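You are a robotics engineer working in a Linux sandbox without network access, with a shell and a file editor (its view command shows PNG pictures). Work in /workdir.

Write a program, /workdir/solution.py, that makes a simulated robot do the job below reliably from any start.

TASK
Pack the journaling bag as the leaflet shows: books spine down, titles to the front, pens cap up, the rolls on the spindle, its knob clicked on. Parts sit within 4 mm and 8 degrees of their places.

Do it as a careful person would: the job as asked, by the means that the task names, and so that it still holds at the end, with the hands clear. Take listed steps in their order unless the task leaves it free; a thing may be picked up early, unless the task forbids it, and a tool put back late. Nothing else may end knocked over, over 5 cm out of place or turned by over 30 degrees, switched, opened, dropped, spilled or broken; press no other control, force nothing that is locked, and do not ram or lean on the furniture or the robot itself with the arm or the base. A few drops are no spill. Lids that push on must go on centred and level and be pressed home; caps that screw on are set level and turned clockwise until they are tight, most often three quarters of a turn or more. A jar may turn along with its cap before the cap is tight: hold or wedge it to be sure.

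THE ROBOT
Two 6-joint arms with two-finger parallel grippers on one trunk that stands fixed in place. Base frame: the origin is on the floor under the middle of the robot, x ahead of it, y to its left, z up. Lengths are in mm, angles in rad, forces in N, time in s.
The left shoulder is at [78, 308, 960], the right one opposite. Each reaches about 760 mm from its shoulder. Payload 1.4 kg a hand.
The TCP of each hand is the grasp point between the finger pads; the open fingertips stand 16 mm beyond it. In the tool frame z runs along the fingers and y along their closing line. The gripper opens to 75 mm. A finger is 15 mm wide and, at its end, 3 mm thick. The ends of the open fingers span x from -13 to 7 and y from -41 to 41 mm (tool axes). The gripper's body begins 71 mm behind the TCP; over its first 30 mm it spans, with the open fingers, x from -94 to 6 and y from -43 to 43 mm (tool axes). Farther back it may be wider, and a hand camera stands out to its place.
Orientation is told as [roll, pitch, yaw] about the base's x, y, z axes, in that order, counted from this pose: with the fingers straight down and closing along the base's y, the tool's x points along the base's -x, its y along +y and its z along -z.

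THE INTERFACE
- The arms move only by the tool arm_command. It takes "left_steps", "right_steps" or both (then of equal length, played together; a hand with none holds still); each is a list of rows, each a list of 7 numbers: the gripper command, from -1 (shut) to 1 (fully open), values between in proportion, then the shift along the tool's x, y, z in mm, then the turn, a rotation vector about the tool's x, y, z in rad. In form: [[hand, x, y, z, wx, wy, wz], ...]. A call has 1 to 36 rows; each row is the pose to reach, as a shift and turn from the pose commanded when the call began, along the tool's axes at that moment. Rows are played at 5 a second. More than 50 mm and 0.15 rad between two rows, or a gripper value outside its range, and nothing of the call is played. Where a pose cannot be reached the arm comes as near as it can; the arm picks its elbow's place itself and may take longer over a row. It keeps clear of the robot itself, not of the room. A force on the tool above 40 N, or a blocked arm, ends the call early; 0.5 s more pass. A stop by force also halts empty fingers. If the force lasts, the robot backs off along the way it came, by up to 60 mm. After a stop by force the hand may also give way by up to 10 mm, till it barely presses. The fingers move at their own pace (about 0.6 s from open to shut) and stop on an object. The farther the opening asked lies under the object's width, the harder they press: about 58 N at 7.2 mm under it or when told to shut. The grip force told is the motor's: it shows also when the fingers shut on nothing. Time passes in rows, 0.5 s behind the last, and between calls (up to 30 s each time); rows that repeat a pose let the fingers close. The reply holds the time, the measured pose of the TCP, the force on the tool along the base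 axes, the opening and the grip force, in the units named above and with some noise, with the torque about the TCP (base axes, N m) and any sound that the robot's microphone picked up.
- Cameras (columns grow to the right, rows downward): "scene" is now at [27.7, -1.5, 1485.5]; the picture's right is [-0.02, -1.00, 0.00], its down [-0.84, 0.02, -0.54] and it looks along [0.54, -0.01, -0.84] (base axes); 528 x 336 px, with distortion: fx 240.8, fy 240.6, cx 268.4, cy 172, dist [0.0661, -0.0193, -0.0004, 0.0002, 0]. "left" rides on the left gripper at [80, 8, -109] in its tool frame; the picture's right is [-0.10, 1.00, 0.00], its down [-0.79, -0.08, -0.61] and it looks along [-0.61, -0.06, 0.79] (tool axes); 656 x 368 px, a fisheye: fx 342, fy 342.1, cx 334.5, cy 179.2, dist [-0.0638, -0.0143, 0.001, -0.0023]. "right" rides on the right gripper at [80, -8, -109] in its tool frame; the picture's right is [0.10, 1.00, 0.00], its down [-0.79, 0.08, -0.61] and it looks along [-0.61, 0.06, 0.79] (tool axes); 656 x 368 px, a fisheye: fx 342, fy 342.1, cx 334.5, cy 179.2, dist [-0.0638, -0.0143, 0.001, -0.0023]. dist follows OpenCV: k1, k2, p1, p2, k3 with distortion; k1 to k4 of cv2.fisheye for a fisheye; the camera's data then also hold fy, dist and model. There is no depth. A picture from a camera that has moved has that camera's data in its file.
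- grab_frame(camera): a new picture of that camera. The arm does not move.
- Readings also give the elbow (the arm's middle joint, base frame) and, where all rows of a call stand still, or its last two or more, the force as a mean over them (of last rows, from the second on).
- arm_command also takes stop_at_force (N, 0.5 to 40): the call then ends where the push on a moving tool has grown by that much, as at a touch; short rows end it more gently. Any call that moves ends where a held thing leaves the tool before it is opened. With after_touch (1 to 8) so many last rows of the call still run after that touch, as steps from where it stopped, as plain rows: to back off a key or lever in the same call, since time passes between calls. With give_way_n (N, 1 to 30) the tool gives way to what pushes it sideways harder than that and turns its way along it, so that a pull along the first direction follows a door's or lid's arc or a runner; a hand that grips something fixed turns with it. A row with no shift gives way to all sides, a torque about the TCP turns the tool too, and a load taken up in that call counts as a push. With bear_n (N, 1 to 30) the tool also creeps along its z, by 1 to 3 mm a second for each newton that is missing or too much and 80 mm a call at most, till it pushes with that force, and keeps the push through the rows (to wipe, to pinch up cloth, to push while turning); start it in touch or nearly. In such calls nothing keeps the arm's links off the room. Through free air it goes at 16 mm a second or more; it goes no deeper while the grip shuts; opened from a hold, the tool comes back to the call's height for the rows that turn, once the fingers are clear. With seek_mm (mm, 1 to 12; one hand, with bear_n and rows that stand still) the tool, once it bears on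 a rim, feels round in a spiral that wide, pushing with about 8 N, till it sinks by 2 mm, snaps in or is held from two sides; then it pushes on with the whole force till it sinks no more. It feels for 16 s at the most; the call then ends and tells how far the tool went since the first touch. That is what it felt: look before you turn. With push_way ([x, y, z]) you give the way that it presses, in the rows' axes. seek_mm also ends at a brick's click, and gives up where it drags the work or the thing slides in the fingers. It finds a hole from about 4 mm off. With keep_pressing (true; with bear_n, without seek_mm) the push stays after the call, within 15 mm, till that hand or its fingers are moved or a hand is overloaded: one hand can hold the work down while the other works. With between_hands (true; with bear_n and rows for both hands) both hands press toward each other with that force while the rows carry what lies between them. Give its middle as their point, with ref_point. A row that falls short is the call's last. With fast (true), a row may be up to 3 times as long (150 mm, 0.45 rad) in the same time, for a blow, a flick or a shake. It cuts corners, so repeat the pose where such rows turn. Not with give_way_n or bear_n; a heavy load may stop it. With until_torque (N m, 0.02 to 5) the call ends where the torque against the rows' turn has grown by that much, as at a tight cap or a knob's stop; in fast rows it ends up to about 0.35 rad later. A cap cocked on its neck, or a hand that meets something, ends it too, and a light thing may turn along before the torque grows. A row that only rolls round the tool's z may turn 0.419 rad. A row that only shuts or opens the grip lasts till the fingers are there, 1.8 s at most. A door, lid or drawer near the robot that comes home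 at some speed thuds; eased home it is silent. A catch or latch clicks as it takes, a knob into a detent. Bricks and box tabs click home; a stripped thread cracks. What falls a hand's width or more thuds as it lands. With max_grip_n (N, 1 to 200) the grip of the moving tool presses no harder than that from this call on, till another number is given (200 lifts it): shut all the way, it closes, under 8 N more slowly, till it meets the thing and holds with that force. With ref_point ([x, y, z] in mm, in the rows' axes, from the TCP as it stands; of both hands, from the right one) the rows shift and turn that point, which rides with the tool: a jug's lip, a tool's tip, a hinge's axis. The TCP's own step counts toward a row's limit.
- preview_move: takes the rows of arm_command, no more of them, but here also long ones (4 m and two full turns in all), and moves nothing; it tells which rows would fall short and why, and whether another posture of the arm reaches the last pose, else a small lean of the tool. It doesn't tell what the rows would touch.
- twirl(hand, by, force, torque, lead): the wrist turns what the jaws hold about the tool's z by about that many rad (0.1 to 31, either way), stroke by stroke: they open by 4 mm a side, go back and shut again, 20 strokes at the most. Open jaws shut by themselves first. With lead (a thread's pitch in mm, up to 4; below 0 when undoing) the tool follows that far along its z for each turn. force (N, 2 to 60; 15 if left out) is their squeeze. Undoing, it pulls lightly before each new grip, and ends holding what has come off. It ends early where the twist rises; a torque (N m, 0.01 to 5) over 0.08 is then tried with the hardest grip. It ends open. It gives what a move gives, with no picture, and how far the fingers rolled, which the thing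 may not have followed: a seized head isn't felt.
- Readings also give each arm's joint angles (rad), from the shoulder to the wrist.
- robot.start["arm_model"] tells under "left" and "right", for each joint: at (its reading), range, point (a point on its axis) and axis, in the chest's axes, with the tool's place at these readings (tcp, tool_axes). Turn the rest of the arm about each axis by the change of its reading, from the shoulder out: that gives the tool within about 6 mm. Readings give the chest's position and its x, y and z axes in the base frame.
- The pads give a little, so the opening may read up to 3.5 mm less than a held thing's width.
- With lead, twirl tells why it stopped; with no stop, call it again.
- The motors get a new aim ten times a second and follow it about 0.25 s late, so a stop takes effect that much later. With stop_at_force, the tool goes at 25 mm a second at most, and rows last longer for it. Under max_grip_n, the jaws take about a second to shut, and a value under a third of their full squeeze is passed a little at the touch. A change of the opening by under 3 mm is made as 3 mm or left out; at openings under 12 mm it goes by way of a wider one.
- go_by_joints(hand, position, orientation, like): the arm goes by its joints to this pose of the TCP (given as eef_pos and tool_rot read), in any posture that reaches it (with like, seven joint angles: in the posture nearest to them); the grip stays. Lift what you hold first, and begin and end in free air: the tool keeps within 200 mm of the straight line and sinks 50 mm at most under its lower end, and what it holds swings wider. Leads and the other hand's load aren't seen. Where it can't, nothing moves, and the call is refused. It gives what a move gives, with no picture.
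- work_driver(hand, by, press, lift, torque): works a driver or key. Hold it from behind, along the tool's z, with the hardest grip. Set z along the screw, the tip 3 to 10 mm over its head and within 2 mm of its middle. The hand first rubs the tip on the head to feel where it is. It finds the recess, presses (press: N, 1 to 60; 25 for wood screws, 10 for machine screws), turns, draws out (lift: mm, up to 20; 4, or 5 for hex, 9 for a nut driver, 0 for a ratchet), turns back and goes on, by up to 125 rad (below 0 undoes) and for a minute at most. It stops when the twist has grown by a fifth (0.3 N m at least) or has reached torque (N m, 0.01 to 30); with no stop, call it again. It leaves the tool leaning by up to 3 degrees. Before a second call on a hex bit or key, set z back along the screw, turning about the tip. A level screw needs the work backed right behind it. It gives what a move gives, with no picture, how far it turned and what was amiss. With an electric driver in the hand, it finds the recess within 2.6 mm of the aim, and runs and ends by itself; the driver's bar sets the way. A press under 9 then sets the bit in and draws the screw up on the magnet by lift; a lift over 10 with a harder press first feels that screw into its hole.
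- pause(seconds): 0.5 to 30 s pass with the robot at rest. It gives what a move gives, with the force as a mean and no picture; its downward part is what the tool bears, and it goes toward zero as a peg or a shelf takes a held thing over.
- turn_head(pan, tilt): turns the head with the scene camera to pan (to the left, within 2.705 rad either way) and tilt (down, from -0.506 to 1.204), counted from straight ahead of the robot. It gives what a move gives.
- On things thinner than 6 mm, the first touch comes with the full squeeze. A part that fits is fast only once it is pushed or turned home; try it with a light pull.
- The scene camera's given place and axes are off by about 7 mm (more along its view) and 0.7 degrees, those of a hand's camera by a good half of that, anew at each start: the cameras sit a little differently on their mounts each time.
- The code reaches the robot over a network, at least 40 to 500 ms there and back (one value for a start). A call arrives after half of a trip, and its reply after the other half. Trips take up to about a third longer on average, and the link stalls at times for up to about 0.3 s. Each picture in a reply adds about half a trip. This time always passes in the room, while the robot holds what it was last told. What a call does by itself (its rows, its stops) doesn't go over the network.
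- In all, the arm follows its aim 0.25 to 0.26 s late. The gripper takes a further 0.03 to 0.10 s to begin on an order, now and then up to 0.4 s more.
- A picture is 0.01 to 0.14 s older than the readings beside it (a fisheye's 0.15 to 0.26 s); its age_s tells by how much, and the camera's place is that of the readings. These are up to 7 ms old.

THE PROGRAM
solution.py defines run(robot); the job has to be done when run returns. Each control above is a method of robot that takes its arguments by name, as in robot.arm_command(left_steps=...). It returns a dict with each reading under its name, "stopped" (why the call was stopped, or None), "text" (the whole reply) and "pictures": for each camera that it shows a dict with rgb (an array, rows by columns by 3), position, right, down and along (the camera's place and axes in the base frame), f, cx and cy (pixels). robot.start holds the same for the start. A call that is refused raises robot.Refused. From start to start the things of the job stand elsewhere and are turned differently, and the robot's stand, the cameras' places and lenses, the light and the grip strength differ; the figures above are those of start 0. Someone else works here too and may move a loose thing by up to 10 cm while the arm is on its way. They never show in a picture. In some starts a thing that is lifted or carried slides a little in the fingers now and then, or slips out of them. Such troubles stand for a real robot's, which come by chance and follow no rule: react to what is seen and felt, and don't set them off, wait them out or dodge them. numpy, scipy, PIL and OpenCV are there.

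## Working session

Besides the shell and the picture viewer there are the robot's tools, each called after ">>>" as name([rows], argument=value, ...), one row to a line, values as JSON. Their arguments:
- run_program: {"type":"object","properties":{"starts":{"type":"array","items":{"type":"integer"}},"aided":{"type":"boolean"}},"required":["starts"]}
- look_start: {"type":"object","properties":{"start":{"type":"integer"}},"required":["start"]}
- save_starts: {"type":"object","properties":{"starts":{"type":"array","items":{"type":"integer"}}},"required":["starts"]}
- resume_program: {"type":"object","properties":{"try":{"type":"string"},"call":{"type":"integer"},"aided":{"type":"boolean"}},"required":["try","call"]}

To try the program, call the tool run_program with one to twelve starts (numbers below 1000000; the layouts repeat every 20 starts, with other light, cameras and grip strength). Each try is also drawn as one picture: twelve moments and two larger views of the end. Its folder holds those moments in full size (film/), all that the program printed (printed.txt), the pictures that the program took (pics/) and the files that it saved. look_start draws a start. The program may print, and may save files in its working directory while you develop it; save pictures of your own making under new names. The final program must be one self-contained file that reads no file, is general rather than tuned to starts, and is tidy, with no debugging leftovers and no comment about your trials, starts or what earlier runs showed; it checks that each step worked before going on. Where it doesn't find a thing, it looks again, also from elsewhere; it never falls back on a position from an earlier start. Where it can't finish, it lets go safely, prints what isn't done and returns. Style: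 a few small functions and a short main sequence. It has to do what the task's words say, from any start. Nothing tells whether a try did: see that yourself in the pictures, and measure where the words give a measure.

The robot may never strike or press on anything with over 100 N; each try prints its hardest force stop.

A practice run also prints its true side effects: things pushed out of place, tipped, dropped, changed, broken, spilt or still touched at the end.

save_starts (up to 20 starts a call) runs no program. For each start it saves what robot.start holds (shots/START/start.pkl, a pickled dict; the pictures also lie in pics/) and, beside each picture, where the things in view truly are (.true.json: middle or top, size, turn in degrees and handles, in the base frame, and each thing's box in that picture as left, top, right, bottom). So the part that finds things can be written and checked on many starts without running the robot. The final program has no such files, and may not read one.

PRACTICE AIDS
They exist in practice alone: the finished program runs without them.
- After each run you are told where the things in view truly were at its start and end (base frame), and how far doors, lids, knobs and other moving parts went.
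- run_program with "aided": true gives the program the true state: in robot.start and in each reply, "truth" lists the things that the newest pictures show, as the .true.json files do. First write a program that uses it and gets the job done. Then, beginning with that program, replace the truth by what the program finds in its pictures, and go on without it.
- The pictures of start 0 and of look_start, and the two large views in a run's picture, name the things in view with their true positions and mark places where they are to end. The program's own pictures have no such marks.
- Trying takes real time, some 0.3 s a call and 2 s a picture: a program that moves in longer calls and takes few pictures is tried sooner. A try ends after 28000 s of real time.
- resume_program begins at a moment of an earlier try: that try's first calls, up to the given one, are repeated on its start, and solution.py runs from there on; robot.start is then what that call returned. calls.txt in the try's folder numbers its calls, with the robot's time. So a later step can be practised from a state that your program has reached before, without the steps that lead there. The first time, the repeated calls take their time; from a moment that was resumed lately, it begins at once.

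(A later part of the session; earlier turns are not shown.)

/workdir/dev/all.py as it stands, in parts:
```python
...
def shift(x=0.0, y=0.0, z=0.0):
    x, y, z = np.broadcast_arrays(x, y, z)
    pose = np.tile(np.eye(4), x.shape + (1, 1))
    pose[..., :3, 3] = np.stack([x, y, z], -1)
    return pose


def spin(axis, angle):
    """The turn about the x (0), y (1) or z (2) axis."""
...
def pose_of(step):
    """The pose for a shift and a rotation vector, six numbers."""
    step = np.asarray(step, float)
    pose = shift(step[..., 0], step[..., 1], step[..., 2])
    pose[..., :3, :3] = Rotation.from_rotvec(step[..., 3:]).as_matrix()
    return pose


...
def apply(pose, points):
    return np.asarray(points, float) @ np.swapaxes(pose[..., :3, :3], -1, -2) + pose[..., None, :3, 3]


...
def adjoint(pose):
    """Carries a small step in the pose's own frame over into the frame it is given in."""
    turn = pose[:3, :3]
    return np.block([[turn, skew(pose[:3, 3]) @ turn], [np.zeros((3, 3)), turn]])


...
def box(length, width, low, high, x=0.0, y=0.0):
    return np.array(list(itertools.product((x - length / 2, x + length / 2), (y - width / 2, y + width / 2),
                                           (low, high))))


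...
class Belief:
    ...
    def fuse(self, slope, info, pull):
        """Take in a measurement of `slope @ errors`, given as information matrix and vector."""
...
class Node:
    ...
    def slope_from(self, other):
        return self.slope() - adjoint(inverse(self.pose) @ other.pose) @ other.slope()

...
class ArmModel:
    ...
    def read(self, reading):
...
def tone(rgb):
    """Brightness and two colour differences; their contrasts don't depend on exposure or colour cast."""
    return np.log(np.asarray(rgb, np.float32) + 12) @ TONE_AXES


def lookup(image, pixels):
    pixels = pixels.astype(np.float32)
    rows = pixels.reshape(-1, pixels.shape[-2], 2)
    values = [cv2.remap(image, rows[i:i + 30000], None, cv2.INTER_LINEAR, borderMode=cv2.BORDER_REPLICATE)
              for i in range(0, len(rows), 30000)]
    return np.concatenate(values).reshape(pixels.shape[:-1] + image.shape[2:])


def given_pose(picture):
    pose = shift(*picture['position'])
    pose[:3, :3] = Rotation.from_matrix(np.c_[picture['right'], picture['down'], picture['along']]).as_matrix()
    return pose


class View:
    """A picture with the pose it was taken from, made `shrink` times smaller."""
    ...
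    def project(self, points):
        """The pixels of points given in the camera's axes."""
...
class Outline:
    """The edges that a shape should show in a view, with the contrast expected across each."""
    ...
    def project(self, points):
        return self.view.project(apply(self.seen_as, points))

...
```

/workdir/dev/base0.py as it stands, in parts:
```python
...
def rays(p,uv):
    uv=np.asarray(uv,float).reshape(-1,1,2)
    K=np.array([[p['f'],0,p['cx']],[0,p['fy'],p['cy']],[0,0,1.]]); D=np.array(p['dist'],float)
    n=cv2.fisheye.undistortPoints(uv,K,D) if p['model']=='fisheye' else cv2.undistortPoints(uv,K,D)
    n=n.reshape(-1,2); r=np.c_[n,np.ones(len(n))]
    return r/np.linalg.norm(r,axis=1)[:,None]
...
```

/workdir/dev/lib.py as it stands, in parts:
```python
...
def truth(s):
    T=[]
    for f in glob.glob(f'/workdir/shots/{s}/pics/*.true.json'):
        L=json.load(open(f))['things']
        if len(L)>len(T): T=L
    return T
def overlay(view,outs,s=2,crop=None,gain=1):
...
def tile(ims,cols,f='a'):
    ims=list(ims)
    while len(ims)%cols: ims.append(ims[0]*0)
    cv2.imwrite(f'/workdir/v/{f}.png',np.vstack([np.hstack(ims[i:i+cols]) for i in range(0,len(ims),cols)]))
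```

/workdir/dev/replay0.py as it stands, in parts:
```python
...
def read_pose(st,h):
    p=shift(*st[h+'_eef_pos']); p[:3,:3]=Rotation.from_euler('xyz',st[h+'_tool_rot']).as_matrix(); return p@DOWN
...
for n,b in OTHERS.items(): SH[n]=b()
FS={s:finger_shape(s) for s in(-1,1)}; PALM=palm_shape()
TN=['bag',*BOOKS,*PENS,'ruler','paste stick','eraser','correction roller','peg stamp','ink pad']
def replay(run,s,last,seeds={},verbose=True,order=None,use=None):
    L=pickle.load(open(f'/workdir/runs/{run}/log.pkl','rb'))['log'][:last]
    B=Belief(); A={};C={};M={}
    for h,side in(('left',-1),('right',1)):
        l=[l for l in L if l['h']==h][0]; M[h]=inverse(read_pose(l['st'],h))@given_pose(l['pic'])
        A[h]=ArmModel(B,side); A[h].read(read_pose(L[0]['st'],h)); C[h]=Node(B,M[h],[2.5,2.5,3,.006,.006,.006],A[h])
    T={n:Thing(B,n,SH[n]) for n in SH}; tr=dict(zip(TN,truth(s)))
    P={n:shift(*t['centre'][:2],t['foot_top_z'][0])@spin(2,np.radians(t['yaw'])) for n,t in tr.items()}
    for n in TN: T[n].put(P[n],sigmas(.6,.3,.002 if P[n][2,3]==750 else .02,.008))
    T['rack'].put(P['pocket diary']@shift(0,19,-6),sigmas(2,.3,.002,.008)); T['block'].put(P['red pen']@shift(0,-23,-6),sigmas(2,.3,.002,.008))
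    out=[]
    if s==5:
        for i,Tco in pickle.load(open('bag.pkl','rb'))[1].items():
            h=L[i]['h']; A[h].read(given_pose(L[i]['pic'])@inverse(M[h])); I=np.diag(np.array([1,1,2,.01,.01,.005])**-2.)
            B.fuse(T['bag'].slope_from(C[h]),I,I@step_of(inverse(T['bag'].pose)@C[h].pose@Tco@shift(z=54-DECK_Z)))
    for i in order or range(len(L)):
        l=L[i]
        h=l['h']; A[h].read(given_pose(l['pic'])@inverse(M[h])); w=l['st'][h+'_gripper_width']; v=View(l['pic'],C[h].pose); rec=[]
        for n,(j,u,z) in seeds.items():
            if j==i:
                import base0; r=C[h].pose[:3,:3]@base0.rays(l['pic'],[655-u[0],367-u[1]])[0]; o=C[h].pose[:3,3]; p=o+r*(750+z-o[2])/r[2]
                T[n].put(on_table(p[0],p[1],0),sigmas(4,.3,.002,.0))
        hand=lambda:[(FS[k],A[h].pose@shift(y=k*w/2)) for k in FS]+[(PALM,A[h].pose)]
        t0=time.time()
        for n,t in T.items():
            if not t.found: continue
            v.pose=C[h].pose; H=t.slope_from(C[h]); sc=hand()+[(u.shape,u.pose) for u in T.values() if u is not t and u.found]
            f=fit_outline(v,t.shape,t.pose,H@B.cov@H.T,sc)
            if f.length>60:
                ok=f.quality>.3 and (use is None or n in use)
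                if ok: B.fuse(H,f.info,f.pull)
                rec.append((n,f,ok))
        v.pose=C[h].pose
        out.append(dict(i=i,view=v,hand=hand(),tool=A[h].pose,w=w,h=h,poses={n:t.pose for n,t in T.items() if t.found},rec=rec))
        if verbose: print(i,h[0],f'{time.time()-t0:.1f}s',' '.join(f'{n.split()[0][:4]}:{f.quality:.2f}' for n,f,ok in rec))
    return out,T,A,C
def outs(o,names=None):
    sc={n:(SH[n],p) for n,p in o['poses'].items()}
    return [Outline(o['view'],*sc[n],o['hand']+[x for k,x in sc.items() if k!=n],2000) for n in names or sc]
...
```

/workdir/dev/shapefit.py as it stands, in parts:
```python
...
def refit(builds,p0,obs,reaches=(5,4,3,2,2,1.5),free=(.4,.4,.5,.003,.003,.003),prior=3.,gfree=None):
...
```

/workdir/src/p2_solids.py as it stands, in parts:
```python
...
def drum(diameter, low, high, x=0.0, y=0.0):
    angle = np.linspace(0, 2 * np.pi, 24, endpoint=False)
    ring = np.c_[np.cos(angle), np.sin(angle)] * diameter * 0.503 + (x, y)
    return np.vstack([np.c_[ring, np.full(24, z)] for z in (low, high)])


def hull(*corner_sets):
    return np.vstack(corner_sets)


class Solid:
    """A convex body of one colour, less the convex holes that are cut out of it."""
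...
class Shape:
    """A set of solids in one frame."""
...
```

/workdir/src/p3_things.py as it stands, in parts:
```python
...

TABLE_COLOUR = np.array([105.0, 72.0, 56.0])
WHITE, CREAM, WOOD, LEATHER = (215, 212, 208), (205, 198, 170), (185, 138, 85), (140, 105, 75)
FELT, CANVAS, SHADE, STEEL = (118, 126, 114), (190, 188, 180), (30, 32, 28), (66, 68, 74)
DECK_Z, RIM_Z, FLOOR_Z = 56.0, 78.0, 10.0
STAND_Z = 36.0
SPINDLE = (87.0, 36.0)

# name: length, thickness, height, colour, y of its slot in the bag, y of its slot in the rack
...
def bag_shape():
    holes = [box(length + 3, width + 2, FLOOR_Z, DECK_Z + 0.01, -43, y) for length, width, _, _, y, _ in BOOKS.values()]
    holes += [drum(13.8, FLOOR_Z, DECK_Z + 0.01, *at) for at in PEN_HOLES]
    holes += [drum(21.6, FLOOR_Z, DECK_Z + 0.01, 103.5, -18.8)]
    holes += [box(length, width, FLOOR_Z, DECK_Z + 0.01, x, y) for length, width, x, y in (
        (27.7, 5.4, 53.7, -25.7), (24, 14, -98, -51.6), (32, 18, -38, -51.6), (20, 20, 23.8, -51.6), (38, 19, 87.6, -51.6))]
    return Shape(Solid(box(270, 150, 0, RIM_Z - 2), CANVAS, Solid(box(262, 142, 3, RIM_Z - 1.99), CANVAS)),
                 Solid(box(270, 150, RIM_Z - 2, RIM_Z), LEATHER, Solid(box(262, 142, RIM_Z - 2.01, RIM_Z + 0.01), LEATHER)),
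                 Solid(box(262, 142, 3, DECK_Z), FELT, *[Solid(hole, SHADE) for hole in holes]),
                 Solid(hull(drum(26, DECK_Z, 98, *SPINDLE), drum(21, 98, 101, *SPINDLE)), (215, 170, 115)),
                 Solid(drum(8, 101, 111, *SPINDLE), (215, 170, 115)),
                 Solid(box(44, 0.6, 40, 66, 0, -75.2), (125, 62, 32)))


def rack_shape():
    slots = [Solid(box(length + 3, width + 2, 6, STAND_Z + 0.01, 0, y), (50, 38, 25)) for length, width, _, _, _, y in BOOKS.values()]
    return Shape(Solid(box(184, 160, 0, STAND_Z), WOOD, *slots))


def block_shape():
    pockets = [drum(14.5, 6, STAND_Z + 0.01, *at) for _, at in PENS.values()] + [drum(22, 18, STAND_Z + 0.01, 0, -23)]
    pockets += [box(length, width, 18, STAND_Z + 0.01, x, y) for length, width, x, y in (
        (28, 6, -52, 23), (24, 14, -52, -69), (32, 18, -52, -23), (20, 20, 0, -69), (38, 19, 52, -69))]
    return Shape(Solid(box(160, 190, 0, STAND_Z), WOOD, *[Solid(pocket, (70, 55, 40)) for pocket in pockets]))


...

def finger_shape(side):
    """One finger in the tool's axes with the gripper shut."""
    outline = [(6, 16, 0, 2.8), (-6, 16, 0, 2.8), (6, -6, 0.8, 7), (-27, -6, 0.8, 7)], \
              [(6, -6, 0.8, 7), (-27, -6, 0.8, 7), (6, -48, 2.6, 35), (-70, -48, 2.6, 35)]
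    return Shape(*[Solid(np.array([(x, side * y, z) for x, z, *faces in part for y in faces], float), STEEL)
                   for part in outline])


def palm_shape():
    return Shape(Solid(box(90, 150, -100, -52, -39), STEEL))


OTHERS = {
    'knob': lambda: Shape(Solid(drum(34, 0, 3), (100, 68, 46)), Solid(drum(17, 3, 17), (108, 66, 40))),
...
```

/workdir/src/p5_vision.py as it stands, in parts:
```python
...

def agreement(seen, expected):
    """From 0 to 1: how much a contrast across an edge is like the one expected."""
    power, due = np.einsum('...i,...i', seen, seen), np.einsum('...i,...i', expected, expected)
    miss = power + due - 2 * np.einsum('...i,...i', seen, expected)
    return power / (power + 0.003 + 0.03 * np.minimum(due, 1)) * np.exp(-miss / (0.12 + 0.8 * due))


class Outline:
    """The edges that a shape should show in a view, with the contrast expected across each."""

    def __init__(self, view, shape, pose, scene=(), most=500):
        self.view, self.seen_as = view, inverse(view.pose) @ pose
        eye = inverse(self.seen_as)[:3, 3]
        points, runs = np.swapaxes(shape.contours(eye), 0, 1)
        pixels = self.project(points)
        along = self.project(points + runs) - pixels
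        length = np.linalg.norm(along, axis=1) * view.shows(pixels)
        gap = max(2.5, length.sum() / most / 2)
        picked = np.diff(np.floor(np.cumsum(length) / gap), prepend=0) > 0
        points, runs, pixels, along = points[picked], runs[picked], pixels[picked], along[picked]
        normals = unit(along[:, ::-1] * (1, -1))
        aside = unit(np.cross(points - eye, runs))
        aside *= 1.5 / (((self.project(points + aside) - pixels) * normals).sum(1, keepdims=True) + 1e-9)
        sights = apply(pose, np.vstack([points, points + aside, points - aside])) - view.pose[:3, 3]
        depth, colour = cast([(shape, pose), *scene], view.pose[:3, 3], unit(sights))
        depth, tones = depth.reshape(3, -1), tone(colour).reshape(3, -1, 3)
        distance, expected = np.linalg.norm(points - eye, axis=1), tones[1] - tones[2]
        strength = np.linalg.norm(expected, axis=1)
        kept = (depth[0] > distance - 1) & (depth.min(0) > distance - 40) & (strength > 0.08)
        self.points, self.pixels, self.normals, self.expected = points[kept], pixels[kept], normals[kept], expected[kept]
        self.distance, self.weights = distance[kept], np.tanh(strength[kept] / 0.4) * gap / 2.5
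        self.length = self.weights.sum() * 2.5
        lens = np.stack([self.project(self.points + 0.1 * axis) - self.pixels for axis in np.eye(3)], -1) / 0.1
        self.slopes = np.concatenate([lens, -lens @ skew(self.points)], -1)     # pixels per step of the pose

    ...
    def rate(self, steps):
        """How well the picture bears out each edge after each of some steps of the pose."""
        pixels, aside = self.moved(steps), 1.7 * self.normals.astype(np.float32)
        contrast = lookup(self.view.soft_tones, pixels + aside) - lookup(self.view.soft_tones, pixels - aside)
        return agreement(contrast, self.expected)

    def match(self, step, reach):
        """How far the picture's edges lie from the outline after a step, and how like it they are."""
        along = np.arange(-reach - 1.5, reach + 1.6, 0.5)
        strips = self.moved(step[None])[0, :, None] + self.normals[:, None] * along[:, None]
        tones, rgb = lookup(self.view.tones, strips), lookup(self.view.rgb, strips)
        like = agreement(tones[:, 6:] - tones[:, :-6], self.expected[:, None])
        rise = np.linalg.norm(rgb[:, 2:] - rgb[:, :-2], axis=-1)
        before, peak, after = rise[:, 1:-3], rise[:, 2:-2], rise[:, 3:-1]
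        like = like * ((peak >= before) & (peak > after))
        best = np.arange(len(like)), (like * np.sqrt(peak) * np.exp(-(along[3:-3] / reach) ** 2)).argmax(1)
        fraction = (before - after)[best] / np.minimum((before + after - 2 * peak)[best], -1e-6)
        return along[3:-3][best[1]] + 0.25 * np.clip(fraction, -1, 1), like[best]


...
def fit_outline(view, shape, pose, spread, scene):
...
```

View /workdir/v/a.png

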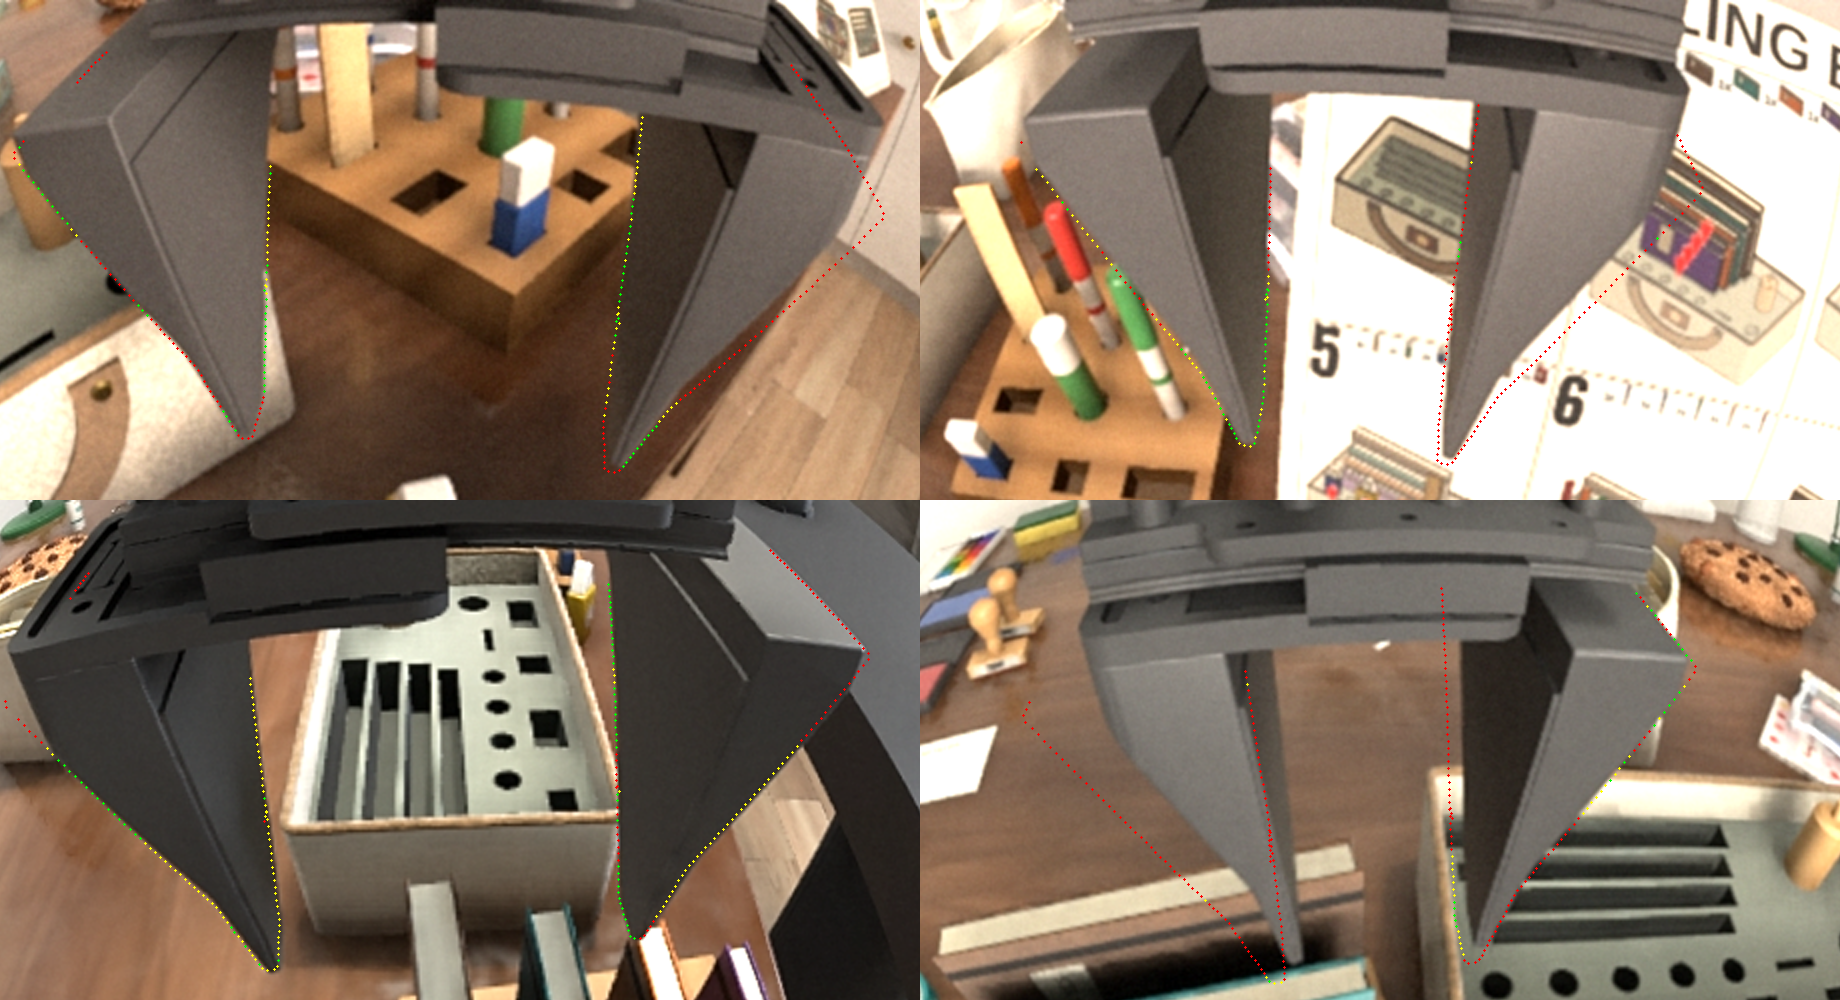

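```bash
cd /workdir/dev && cat > fit_finger.py <<'E'
from shapefit import *
import base0
def sec(side,z,near,far,inner,outer): return np.array([(x,side*y,z) for x in(near,far) for y in(inner,outer)],float)
def finger(side,plate,z0,n0,f0,i0,o0,z1,n1,f1,o1,z2,n2,o2,z3,n3,o3,Z2,N2,O2,Z3,N3,O3,slope,fs,pn,pl,ph):
    if plate: z2,n2,o2,z3,n3,o3=Z2,N2,O2,Z3,N3,O3
    i=lambda z:i0+slope*.01*(16-z); f=lambda z:f1+(z-z1)*(1+fs*.01)
    S=[sec(side,z0,n0,f0,i0,o0),sec(side,z1,n1,f1,i(z1),o1),sec(side,z2,n2,f(z2),i(z2),o2),sec(side,z3,n3,f(z3),i(z3),o3)]
    ex=[Solid(np.array([(x,side*y,z) for x in(pn,-80) for y in(pl,ph) for z in(z3,z3-8)]),STEEL)] if plate else []
    return Shape(*[Solid(hull(a,b),STEEL) for a,b in zip(S,S[1:])],*ex)
L=pickle.load(open('../runs/005_start5/log.pkl','rb'))['log']; l=L[5]; Cm=inverse(read_pose(l['st'],'right'))@given_pose(l['pic'])@shift(-1,1,0)
def un(u,x):
    r=Cm[:3,:3]@base0.rays(l['pic'],[655-u[0],367-u[1]])[0]; return Cm[:3,3]+r*(x-Cm[0,3])/r[0]
for u in[(232,220),(237,221),(207,182),(133,98),(126,80),(176,77),(185,94),(410,234),(417,236),(443,199),(517,132),(534,97),(541,80),(333,62),(482,87),(470,112)]: print(u,un(u,6),un(u,0),un(u,-10))
p0=dict(z0=16,n0=6,f0=-6,i0=0,o0=2.8,z1=-4,n1=5,f1=-22,o1=7,z2=-45,n2=2,o2=24,z3=-50,n3=2,o3=25,Z2=-36,N2=4,O2=19,Z3=-48,N3=4,O3=21,slope=3,fs=0,pn=4,pl=-35,ph=22)
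PALM=Shape(Solid(box(100,86,-101,-68,-44),STEEL))
obs=[]
def items(pic,tool,w,h):
    v=View(pic,given_pose(pic)); v.tool=tool; s=1 if h=='right' else -1
    return [((k,k==-s),v,tool@shift(y=k*w/2),[(PALM,tool)]) for k in(-1,1)]
for s in range(20):
    d=pickle.load(open(f'../shots/{s}/start.pkl','rb'))
    for h in('left','right'): obs.append((lambda v:v.pose,items(d['pictures'][h],read_pose(d,h),d[h+'_gripper_width'],h)))
for run,ids in(('008_start13',[2,6,14,18,19,20,21,22,19,20,21]),('008_start13',[24,26,27]),('005_start5',[0,5,15]),('005_start5',[19,30,32])):
    L=pickle.load(open(f'../runs/{run}/log.pkl','rb'))['log']
    obs.append((lambda v:v.pose,sum([items(L[i]['pic'],read_pose(L[i]['st'],L[i]['h']),L[i]['st'][L[i]['h']+'_gripper_width'],L[i]['h']) for i in ids],[])))
bs={(k,q):functools.partial(finger,k,q) for k in(-1,1) for q in(False,True)}
def show(p,st):
  ims=[]
  for g,k in((40,0),(40,12),(43,2),(42,2)):
    os_=[]
    for key,v,pose,sc in obs[g][1][k:k+2]: os_.append(Outline(v,bs[key](**p),v.pose@pose_of(st[g])@inverse(v.pose)@pose,sc,1500))
    ims.append(overlay(v,os_,1.5,gain=1.5)[:380,150:840])
  tile(ims,2)
p,st=refit(bs,p0,obs,(12,10,8,6,5,4,3,2,2,1.5),free=(2.5,2.5,3,.006,.006,.006),prior=1.)
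print(st[:40:2].mean(0)*[1,1,1,57,57,57],st[1:40:2].mean(0)*[1,1,1,57,57,57],st.std(0)*[1,1,1,57,57,57]); print(st[40:]*[1,1,1,57,57,57])
show(p,st)
E
time python fit_finger.py
```

```text
(232, 220) [ 6.   37.26 13.73] [ 0.   41.02 23.79] [-10.    47.28  40.56]
(237, 221) [ 6.   34.98 14.11] [ 0.   38.55 24.21] [-10.    44.51  41.03]
(207, 182) [  6.    41.96 -12.49] [ 0.   46.1  -4.55] [-10.    53.     8.68]
(133, 98) [  6.    59.36 -54.29] [  0.    64.91 -49.74] [-10.    74.16 -42.15]
(126, 80) [  6.    59.41 -61.83] [  0.    64.97 -57.88] [-10.    74.23 -51.3 ]
(176, 77) [  6.    40.02 -61.31] [  0.    44.   -57.32] [-10.    50.64 -50.68]
(185, 94) [  6.    38.64 -54.87] [  0.    42.51 -50.36] [-10.    48.96 -42.84]
(410, 234) [  6.   -40.34  12.84] [  0.   -42.86  22.83] [-10.   -47.07  39.48]
(417, 236) [  6.   -43.82  14.17] [  0.   -46.62  24.27] [-10.  -51.3  41.1]
(443, 199) [  6.   -47.38 -13.5 ] [  0.   -50.47  -5.64] [-10.   -55.63   7.46]
(517, 132) [  6.   -62.85 -50.33] [  0.   -67.2  -45.46] [-10.   -74.44 -37.33]
(534, 97) [  6.   -63.23 -64.63] [  0.   -67.6  -60.92] [-10.   -74.89 -54.72]
(541, 80) [  6.   -63.22 -70.97] [  0.   -67.59 -67.76] [-10.   -74.88 -62.42]
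(333, 62) [  6.    -5.03 -66.08] [  0.    -4.7  -62.47] [-10.    -4.14 -56.47]
(482, 87) [  6.  -45.4 -64.1] [  0.   -48.33 -60.34] [-10.   -53.22 -54.07]
(470, 112) [  6.   -44.4  -54.86] [  0.   -47.25 -50.35] [-10.   -52.   -42.84]
 q 0.19 n 44  z0=13.4, n0=6.2, f0=-5.4, i0=-0.6, o0=2.7, z1=-2.1, n1=1.5, f1=-23.0, o1=8.3, z2=-45.6, n2=4.6, o2=22.0, z3=-50.1, n3=3.1?, o3=25.9, Z2=-35.3?, N2=6.6, O2=15.9, Z3=-48.2, N3=6.5, O3=21.6, slope=6.5, fs=-2.6?, pn=5.3, pl=-35.4, ph=23.3
[-0.56 -1.18 -1.89  0.03  0.    0.05] [-0.02  0.22 -0.33 -0.01 -0.02 -0.15] [1.61 1.78 3.77 0.2  0.27 0.43]
[[-0.21  0.73 -4.2  -0.29  0.89 -0.36]
 [-4.37  1.54 -1.99  0.42 -0.02  1.44]
 [-1.46 -1.56 -0.78 -0.41 -0.12 -0.31]
 [-2.29 -0.99 -3.45 -0.18 -0.31  0.03]]
real	0m4.690s
user	0m5.382s
sys	0m0.531s
```

View /workdir/v/a.png

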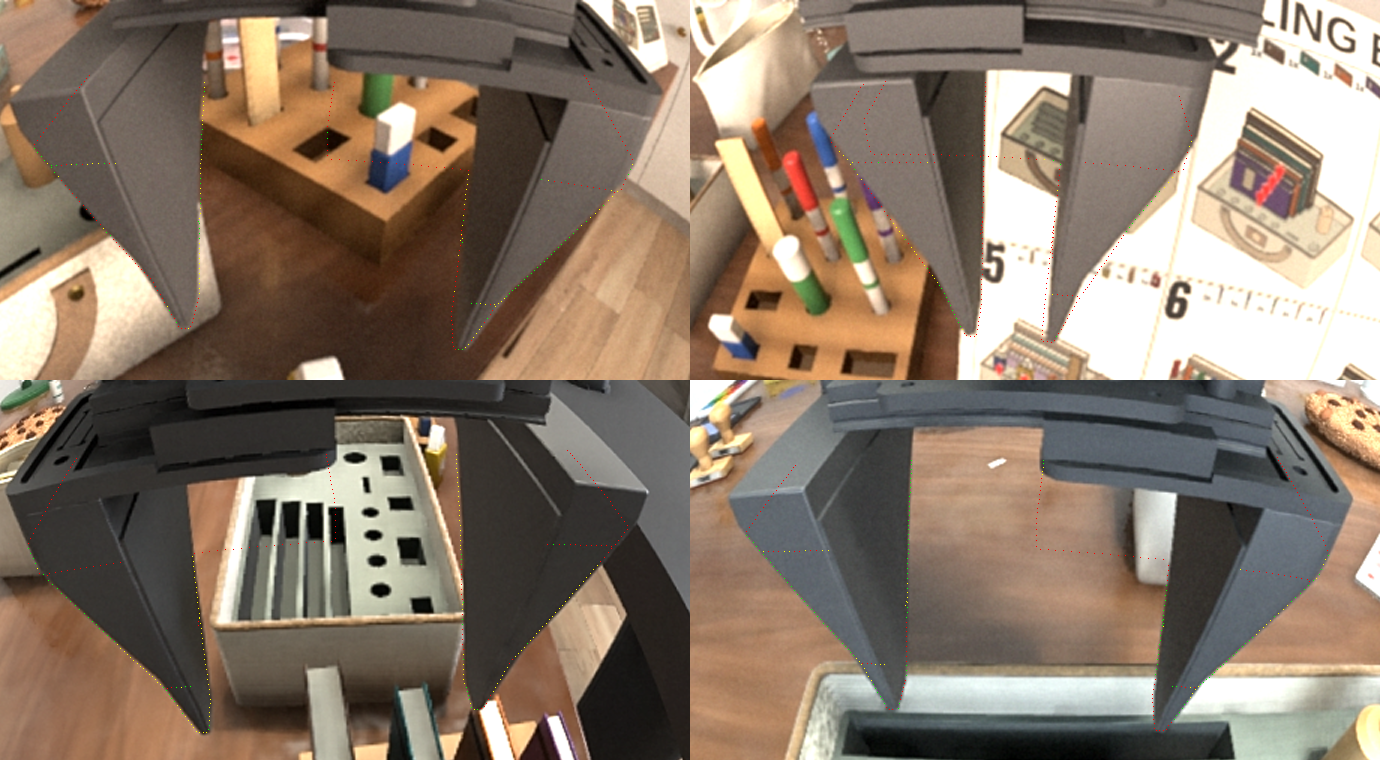

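```bash
cd /workdir/dev && python - <<'E'
s=open('fit_finger.py').read()
a=s.index("def finger("); b=s.index("PALM=")
s=s[:a]+'''def finger(side,plate,f0,i0,o0,z1,f1,i1,o1,z2,f2,i2,o2,Z2,z3,pl,zp):
    if plate: z2,z3=Z2,zp
    S=[sec(side,16,6,f0,i0,o0),sec(side,z1,6,f1,i1,o1),sec(side,z2,6,f2,i2,o2),sec(side,z3,6,f2,i2+1,o2)]
    ex=[Solid(np.array([(x,side*y,z) for x in(6,-80) for y in(pl,o2) for z in(z3,z3-7)]),STEEL)] if plate else []
    return Shape(*[Solid(hull(a,b),STEEL) for a,b in zip(S,S[1:])],*ex)
p0=dict(f0=-5,i0=0,o0=2.8,z1=-10.5,f1=-22,i1=.5,o1=7.2,z2=-52,f2=-62,i2=4,o2=23.7,Z2=-48,z3=-59.5,pl=-35.2,zp=-62.3)
'''+s[b:]
s=s.replace("box(100,86,-101,-68,-44)","box(100,100,-101,-70,-44)")
open('fit_finger.py','w').write(s)
E
time python fit_finger.py
```

```text
 q 0.30 n 44  f0=-5.9, i0=0.3, o0=3.3, z1=-9.1, f1=-25.1, i1=0.3, o1=7.4, z2=-49.6, f2=-64.4?, i2=3.6, o2=24.1, Z2=-50.1, z3=-62.7, pl=-35.0, zp=-63.2
[-0.57 -0.42  0.14  0.11  0.07  0.01] [ 0.36  1.23  0.63  0.05 -0.13 -0.06] [1.83 2.06 4.53 0.26 0.24 0.23]
[[ 0.34  3.3  -5.41  0.17  0.49 -0.3 ]
 [-3.5  -2.48  1.87 -0.93 -0.54 -0.01]
 [-0.98 -0.03  0.03 -0.24 -0.32 -0.04]
 [-2.3   0.36 -2.52 -0.07 -0.26 -0.17]]
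real	0m4.237s
user	0m3.883s
sys	0m0.556s
```

View /workdir/v/a.png

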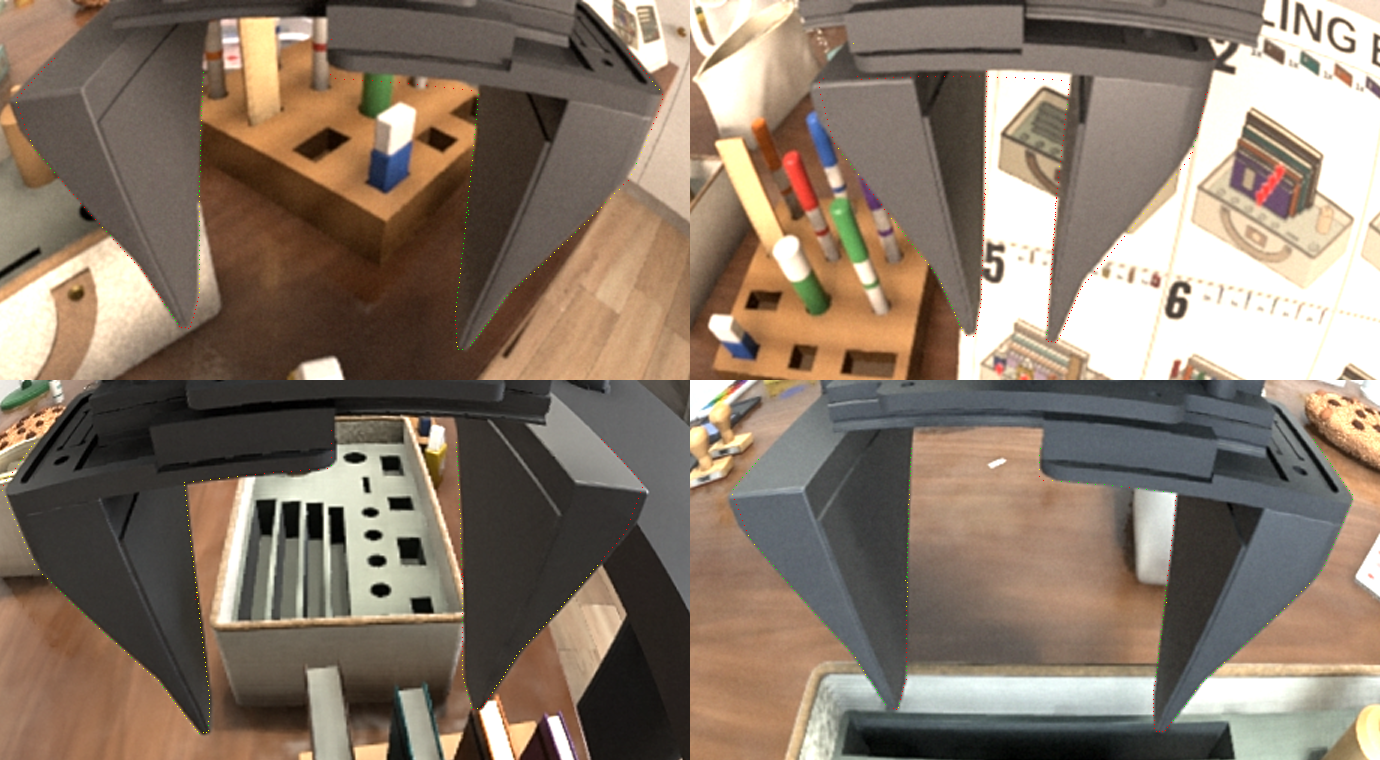

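```bash
cd /workdir && python - <<'E'
s=open('src/p3_things.py').read()
a=s.index("def finger_shape"); b=s.index("OTHERS =")
s=s[:a]+'''def gripper_shape(side, opening):
    """The fingers and the palm in the tool's axes; side is 1 for the right hand."""
    solids = [Solid(box(100, 100, -101, -70, -44), STEEL), Solid(box(86, 59, -70, -63, -37, -side * (opening / 2 - 5.5)), STEEL)]
    for way in (-1, 1):
        cuts = [[(x, way * (y + opening / 2), z) for x in (6, far) for y in faces] for z, far, *faces in FINGER]
        solids += [Solid(hull(lower, upper), STEEL) for lower, upper in zip(cuts, cuts[1:])]
    return Shape(*solids)


'''+s[b:]
s=s.replace("SPINDLE = (87.0, 36.0)\n","SPINDLE = (86.4, 34.4)\n# Cuts through a finger: z, x of its far edge, y of its inner and outer face.\nFINGER = [(16, -6, 0.3, 3.3), (-9, -25, 0.3, 7.4), (-50, -64, 3.6, 24), (-63, -64, 4.6, 24)]\n")
open('src/p3_things.py','w').write(s)
s=open('dev/replay0.py').read()
s=s.replace("FS={s:finger_shape(s) for s in(-1,1)}; PALM=palm_shape()\n","").replace("hand=lambda:[(FS[k],A[h].pose@shift(y=k*w/2)) for k in FS]+[(PALM,A[h].pose)]","G=gripper_shape(A[h].side,w); hand=lambda:[(G,A[h].pose)]")
open('dev/replay0.py','w').write(s)
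E
cd dev; cat > t.py <<'E'
from replay0 import *
ims=[]
for s in range(20):
    d=pickle.load(open(f'../shots/{s}/start.pkl','rb')); p=d['pictures']['scene']; v=View(p,given_pose(p)); b=truth(s)[0]['centre']
    X=np.array([[b[0]+x,b[1]+y,750] for x in range(120,300,10) for y in range(50,300,10)]); t=lookup(v.tones,v.project(apply(inverse(v.pose),X))[None])[0]
    print(s,np.median(t,0)-tone(TABLE_COLOUR),np.median(abs(t-np.median(t,0)),0),end=' | ' if s%2==0 else '\n')
    if s in(0,3,7,9,12,15,17,18,19): ims.append(p['rgb'][...,::-1])
tile(ims,3)
E
python t.py
```

```text
0 [-0.07 -0.32 -0.38] [0.05 0.02 0.03] | 1 [ 0.11 -0.13 -0.16] [0.06 0.03 0.07]
2 [-0.15 -0.48 -0.48] [0.1  0.11 0.17] | 3 [-0.18 -0.37 -0.41] [0.05 0.17 0.21]
4 [-0.25 -0.14 -0.23] [0.04 0.02 0.04] | 5 [-0.36 -0.62 -0.7 ] [0.24 0.04 0.1 ]
6 [-0.13 -0.26 -0.32] [0.05 0.05 0.07] | 7 [ 0.12 -0.15 -0.26] [0.05 0.04 0.05]
8 [-0.12 -0.53 -0.66] [0.07 0.14 0.22] | 9 [-0.28 -0.24 -0.33] [0.06 0.09 0.11]
10 [ 0.   -0.18 -0.17] [0.03 0.03 0.05] | 11 [-0.1  -0.46 -0.49] [0.07 0.14 0.19]
12 [-0.3  -0.49 -0.58] [0.07 0.16 0.2 ] | 13 [-0.17 -0.17 -0.11] [0.05 0.07 0.13]
14 [-0.09 -0.28 -0.23] [0.04 0.03 0.05] | 15 [ 0.25 -0.19 -0.23] [0.09 0.06 0.07]
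16 [-0.16 -0.3  -0.34] [0.03 0.06 0.09] | 17 [-0.12 -0.12 -0.09] [0.05 0.09 0.12]
18 [ 0.13 -0.11 -0.1 ] [0.05 0.03 0.04] | 19 [-0.25 -0.45 -0.46] [0.1  0.19 0.32]
```

View /workdir/v/a.png

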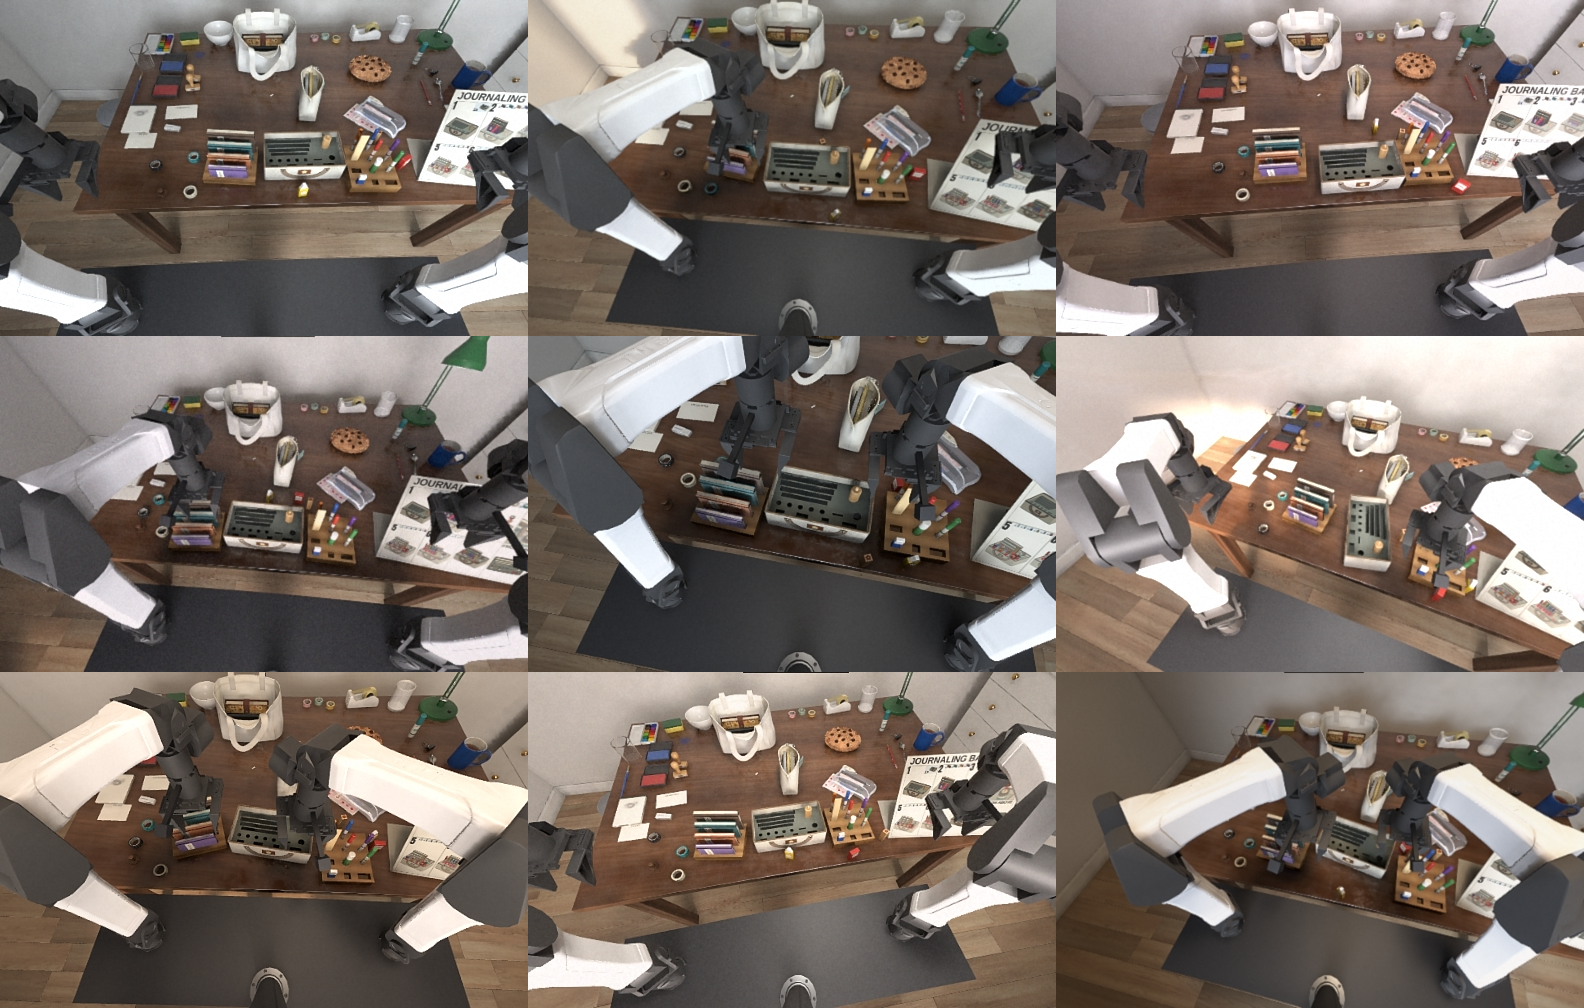

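```bash
cd /workdir
python - <<'E'
s=open('src/p5_vision.py').read()
a=s.index("def agreement"); b=s.index("class Outline")
s=s[:a]+'''def dot(a, b):
    return np.einsum('...i,...i', a, b)


def agreement(inner, outer, own, expected):
    """From 0 to 1: how much the tones on both sides of an edge show the contrast expected there,
    or at least the thing's own tone against some other background."""
    seen, due = inner - outer, dot(expected, expected)
    power = dot(seen, seen)
    contrast = np.exp(-(power + due - 2 * dot(seen, expected)) / (0.15 + 0.9 * due))
    leeway = 1 / (np.float32([0.7, 0.1, 0.1]) + np.float32([0, 0.25, 0.25]) * dot(own[..., 1:], own[..., 1:])[..., None])
    colour = np.exp(-dot((inner - own) ** 2, leeway)) - np.exp(-dot((outer - own) ** 2, leeway))
    return power / (power + 0.003 + 0.03 * np.minimum(due, 1)) * np.maximum(contrast, 0.8 * colour)


'''+s[b:]
s=s.replace("""        distance, expected = np.linalg.norm(points - eye, axis=1), tones[1] - tones[2]
""","""        inward = np.where(depth[1] < depth[2], 1, -1).astype(np.float32)[:, None]
        own, expected = np.where(inward > 0, tones[1], tones[2]), (tones[1] - tones[2]) * inward
        distance, normals = np.linalg.norm(points - eye, axis=1), normals * inward
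""").replace("self.distance, self.weights = distance[kept],","self.own, self.distance, self.weights = own[kept], distance[kept],")
s=s.replace("""        contrast = lookup(self.view.soft_tones, pixels + aside) - lookup(self.view.soft_tones, pixels - aside)
        return agreement(contrast, self.expected)""","""        inner, outer = lookup(self.view.soft_tones, pixels + aside), lookup(self.view.soft_tones, pixels - aside)
        return agreement(inner, outer, self.own, self.expected)""").replace("agreement(tones[:, 6:] - tones[:, :-6], self.expected[:, None])","agreement(tones[:, 6:], tones[:, :-6], self.own[:, None], self.expected[:, None])")
open('src/p5_vision.py','w').write(s)
s=open('src/p3_things.py').read()
a=s.index("    return Shape(Solid(box(270, 150, 0, RIM_Z - 2)"); b=s.index("def rack_shape")
s=s[:a]+'''    rim = [apply(shift(x, y, RIM_Z) @ spin(axis, np.pi / 2), drum(4.5, -half, half))
           for x, y, axis, half in ((0, -72.5, 1, 131), (0, 72.5, 1, 131), (-132.5, 0, 0, 71), (132.5, 0, 0, 71))]
    return Shape(Solid(box(268, 148, 0, RIM_Z), CANVAS, Solid(box(262, 142, 3, RIM_Z + 0.01), CANVAS)),
                 Solid(box(262, 142, 3, DECK_Z), FELT, *[Solid(hole, SHADE) for hole in holes]),
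                 *[Solid(rod, LEATHER) for rod in rim],
                 Solid(hull(drum(26, DECK_Z, 99, *SPINDLE), drum(21, 99, 102, *SPINDLE)), (215, 170, 115)),
                 Solid(drum(7.5, 102, 111, *SPINDLE), (215, 170, 115)),
                 Solid(box(44, 0.6, 40, 64, 0, -74.2), (125, 62, 32)))


'''+s[b:]
s=s.replace("(105.0, 72.0, 56.0","(98.0, 71.0, 59.0").replace("[105.0, 72.0, 56.0]","[98.0, 71.0, 59.0]").replace("(140, 105, 75)","(160, 128, 92)").replace("box(160, 190, 0, STAND_Z)","box(160, 186, 0, STAND_Z)")
open('src/p3_things.py','w').write(s)
s=open('dev/replay0.py').read()
s=s.replace("""        t0=time.time()
""","""        t0=time.time()
        if w>70:
            H=adjoint(np.eye(4))@(-C[h].slope_from(A[h])); H=-adjoint(C[h].local)@C[h].slope_from(A[h])
            f=fit_outline(v,G,A[h].pose,H@B.cov@H.T,[]); rec.append(('hand',f,f.quality>.3))
            if f.quality>.3 and h not in done: B.fuse(H,f.info,f.pull); done[h]=1
""").replace("    out=[]\n","    out=[]; done={}\n").replace("[2.5,2.5,3,.006,.006,.006]","[2,2,4,.005,.005,.005]")
open('dev/replay0.py','w').write(s)
E
cd dev; cat > t.py <<'E'
from shapefit import *
o,T,A,C=replay('005_start5',5,34)
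for h in A: print(A[h].errors*np.r_[[57.3]*6,1,1,1,[57.3]*8,1,1,1,[57.3]*3])
tile([overlay(o[i]['view'],outs(o[i]),1.5) for i in(12,16,30,32)],2)
E
python t.py | sed -n '1p;6p;11,19p;26,40p'
```

```text
0 r 0.3s hand:0.44 bag:0.52 rack:0.21 bloc:0.27 pock:0.41 sket:0.34 trav:0.55 red:0.43 oran:0.37 blue:0.43 purp:0.41 past:0.44 ink:0.46 rule:0.40
5 r 0.1s hand:0.44 bag:0.45 rack:0.32 bloc:0.23 sket:0.39 trav:0.56 oran:0.20 ink:0.42
10 r 0.1s hand:0.40 bag:0.47 rack:0.39 pock:0.33 sket:0.31 trav:0.40
11 r 0.1s hand:0.42 bag:0.47 bloc:0.08 oran:0.24 eras:0.48 corr:0.29 peg:0.21 ink:0.39
12 r 0.2s hand:0.34 bag:0.38 rack:0.27 bloc:0.09 tick:0.40 pock:0.43 sket:0.40 trav:0.63 red:0.44 oran:0.40 purp:0.27 past:0.34 eras:0.51 corr:0.29 rule:0.45
13 r 0.2s hand:0.34 bag:0.39 rack:0.23 bloc:0.15 tick:0.51 pock:0.47 sket:0.43 trav:0.67 red:0.46 oran:0.36 gree:0.09 purp:0.30 past:0.37 eras:0.45 corr:0.25 rule:0.43
14 r 0.2s hand:0.42 bag:0.48 rack:0.26 bloc:0.14 pock:0.40 sket:0.39 trav:0.62 red:0.33 oran:0.41 blue:0.53 corr:0.45 ink:0.47 rule:0.40
15 r 0.1s hand:0.42 bag:0.52 rack:0.26 bloc:0.38 sket:0.40 trav:0.47 red:0.36 oran:0.39 gree:0.38 blue:0.42 purp:0.47 ink:0.38 rule:0.36
16 r 0.2s hand:0.43 bag:0.44 rack:0.18 bloc:0.26 sket:0.42 trav:0.46 red:0.40 oran:0.35 gree:0.47 blue:0.49 purp:0.44 past:0.43 eras:0.35 corr:0.29 peg:0.46 ink:0.38 rule:0.36
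17 r 0.2s hand:0.43 bag:0.47 bloc:0.25 red:0.43 gree:0.46 blue:0.53 purp:0.50 past:0.47 eras:0.42 corr:0.37 ink:0.42 rule:0.33
18 r 0.1s hand:0.42 bag:0.38 bloc:0.18 red:0.37 oran:0.29 gree:0.37 blue:0.43 purp:0.43 past:0.45 eras:0.26 peg:0.34 ink:0.41 rule:0.24
25 l 0.2s hand:0.33 bag:0.43 rack:0.28 bloc:0.11 pock:0.36 sket:0.45 trav:0.61 oran:0.33 blue:0.32 corr:0.35 ink:0.46 rule:0.36
26 l 0.1s hand:0.34 bag:0.47 bloc:0.08 oran:0.40 blue:0.35 corr:0.27 ink:0.42 rule:0.34
27 l 0.1s hand:0.24 bag:0.34 bloc:0.17 red:0.45 oran:0.35 gree:0.28 blue:0.48 past:0.36 corr:0.23 ink:0.30 rule:0.39
28 l 0.1s hand:0.32 bag:0.50 bloc:0.23 red:0.39 oran:0.27 past:0.46 rule:0.23
29 l 0.1s hand:0.35 bag:0.43 bloc:0.29 past:0.48 eras:0.41 ink:0.55
30 l 0.2s hand:0.39 bag:0.43 rack:0.09 tick:0.35 pock:0.47 sket:0.43 trav:0.53 corr:0.28
31 l 0.1s hand:0.41 rack:0.37 tick:0.41 pock:0.45 sket:0.41 trav:0.55
32 l 0.1s hand:0.42 bag:0.48 rack:0.07 sket:0.46 trav:0.57 ink:0.42
33 l 0.2s hand:0.37 bag:0.44 rack:0.22 tick:0.58 pock:0.55 sket:0.49 trav:0.62 oran:0.24
[ -0.12   2.45  -1.45  -1.68  -0.77  -0.04 -10.98   1.53  -0.3    0.13  -1.5    0.25  -0.46   0.26  -0.71  -0.03  -0.18   0.5    0.29  -0.91  -0.12   0.01  -0.16]
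[-0.72 -0.2   0.33  1.09 -2.46  2.56  6.23 -3.25 -1.7  -0.11 -0.52 -0.    0.56 -0.27  1.2   0.05 -0.14  0.89  0.31 -0.11  0.09 -0.01  0.17]
```

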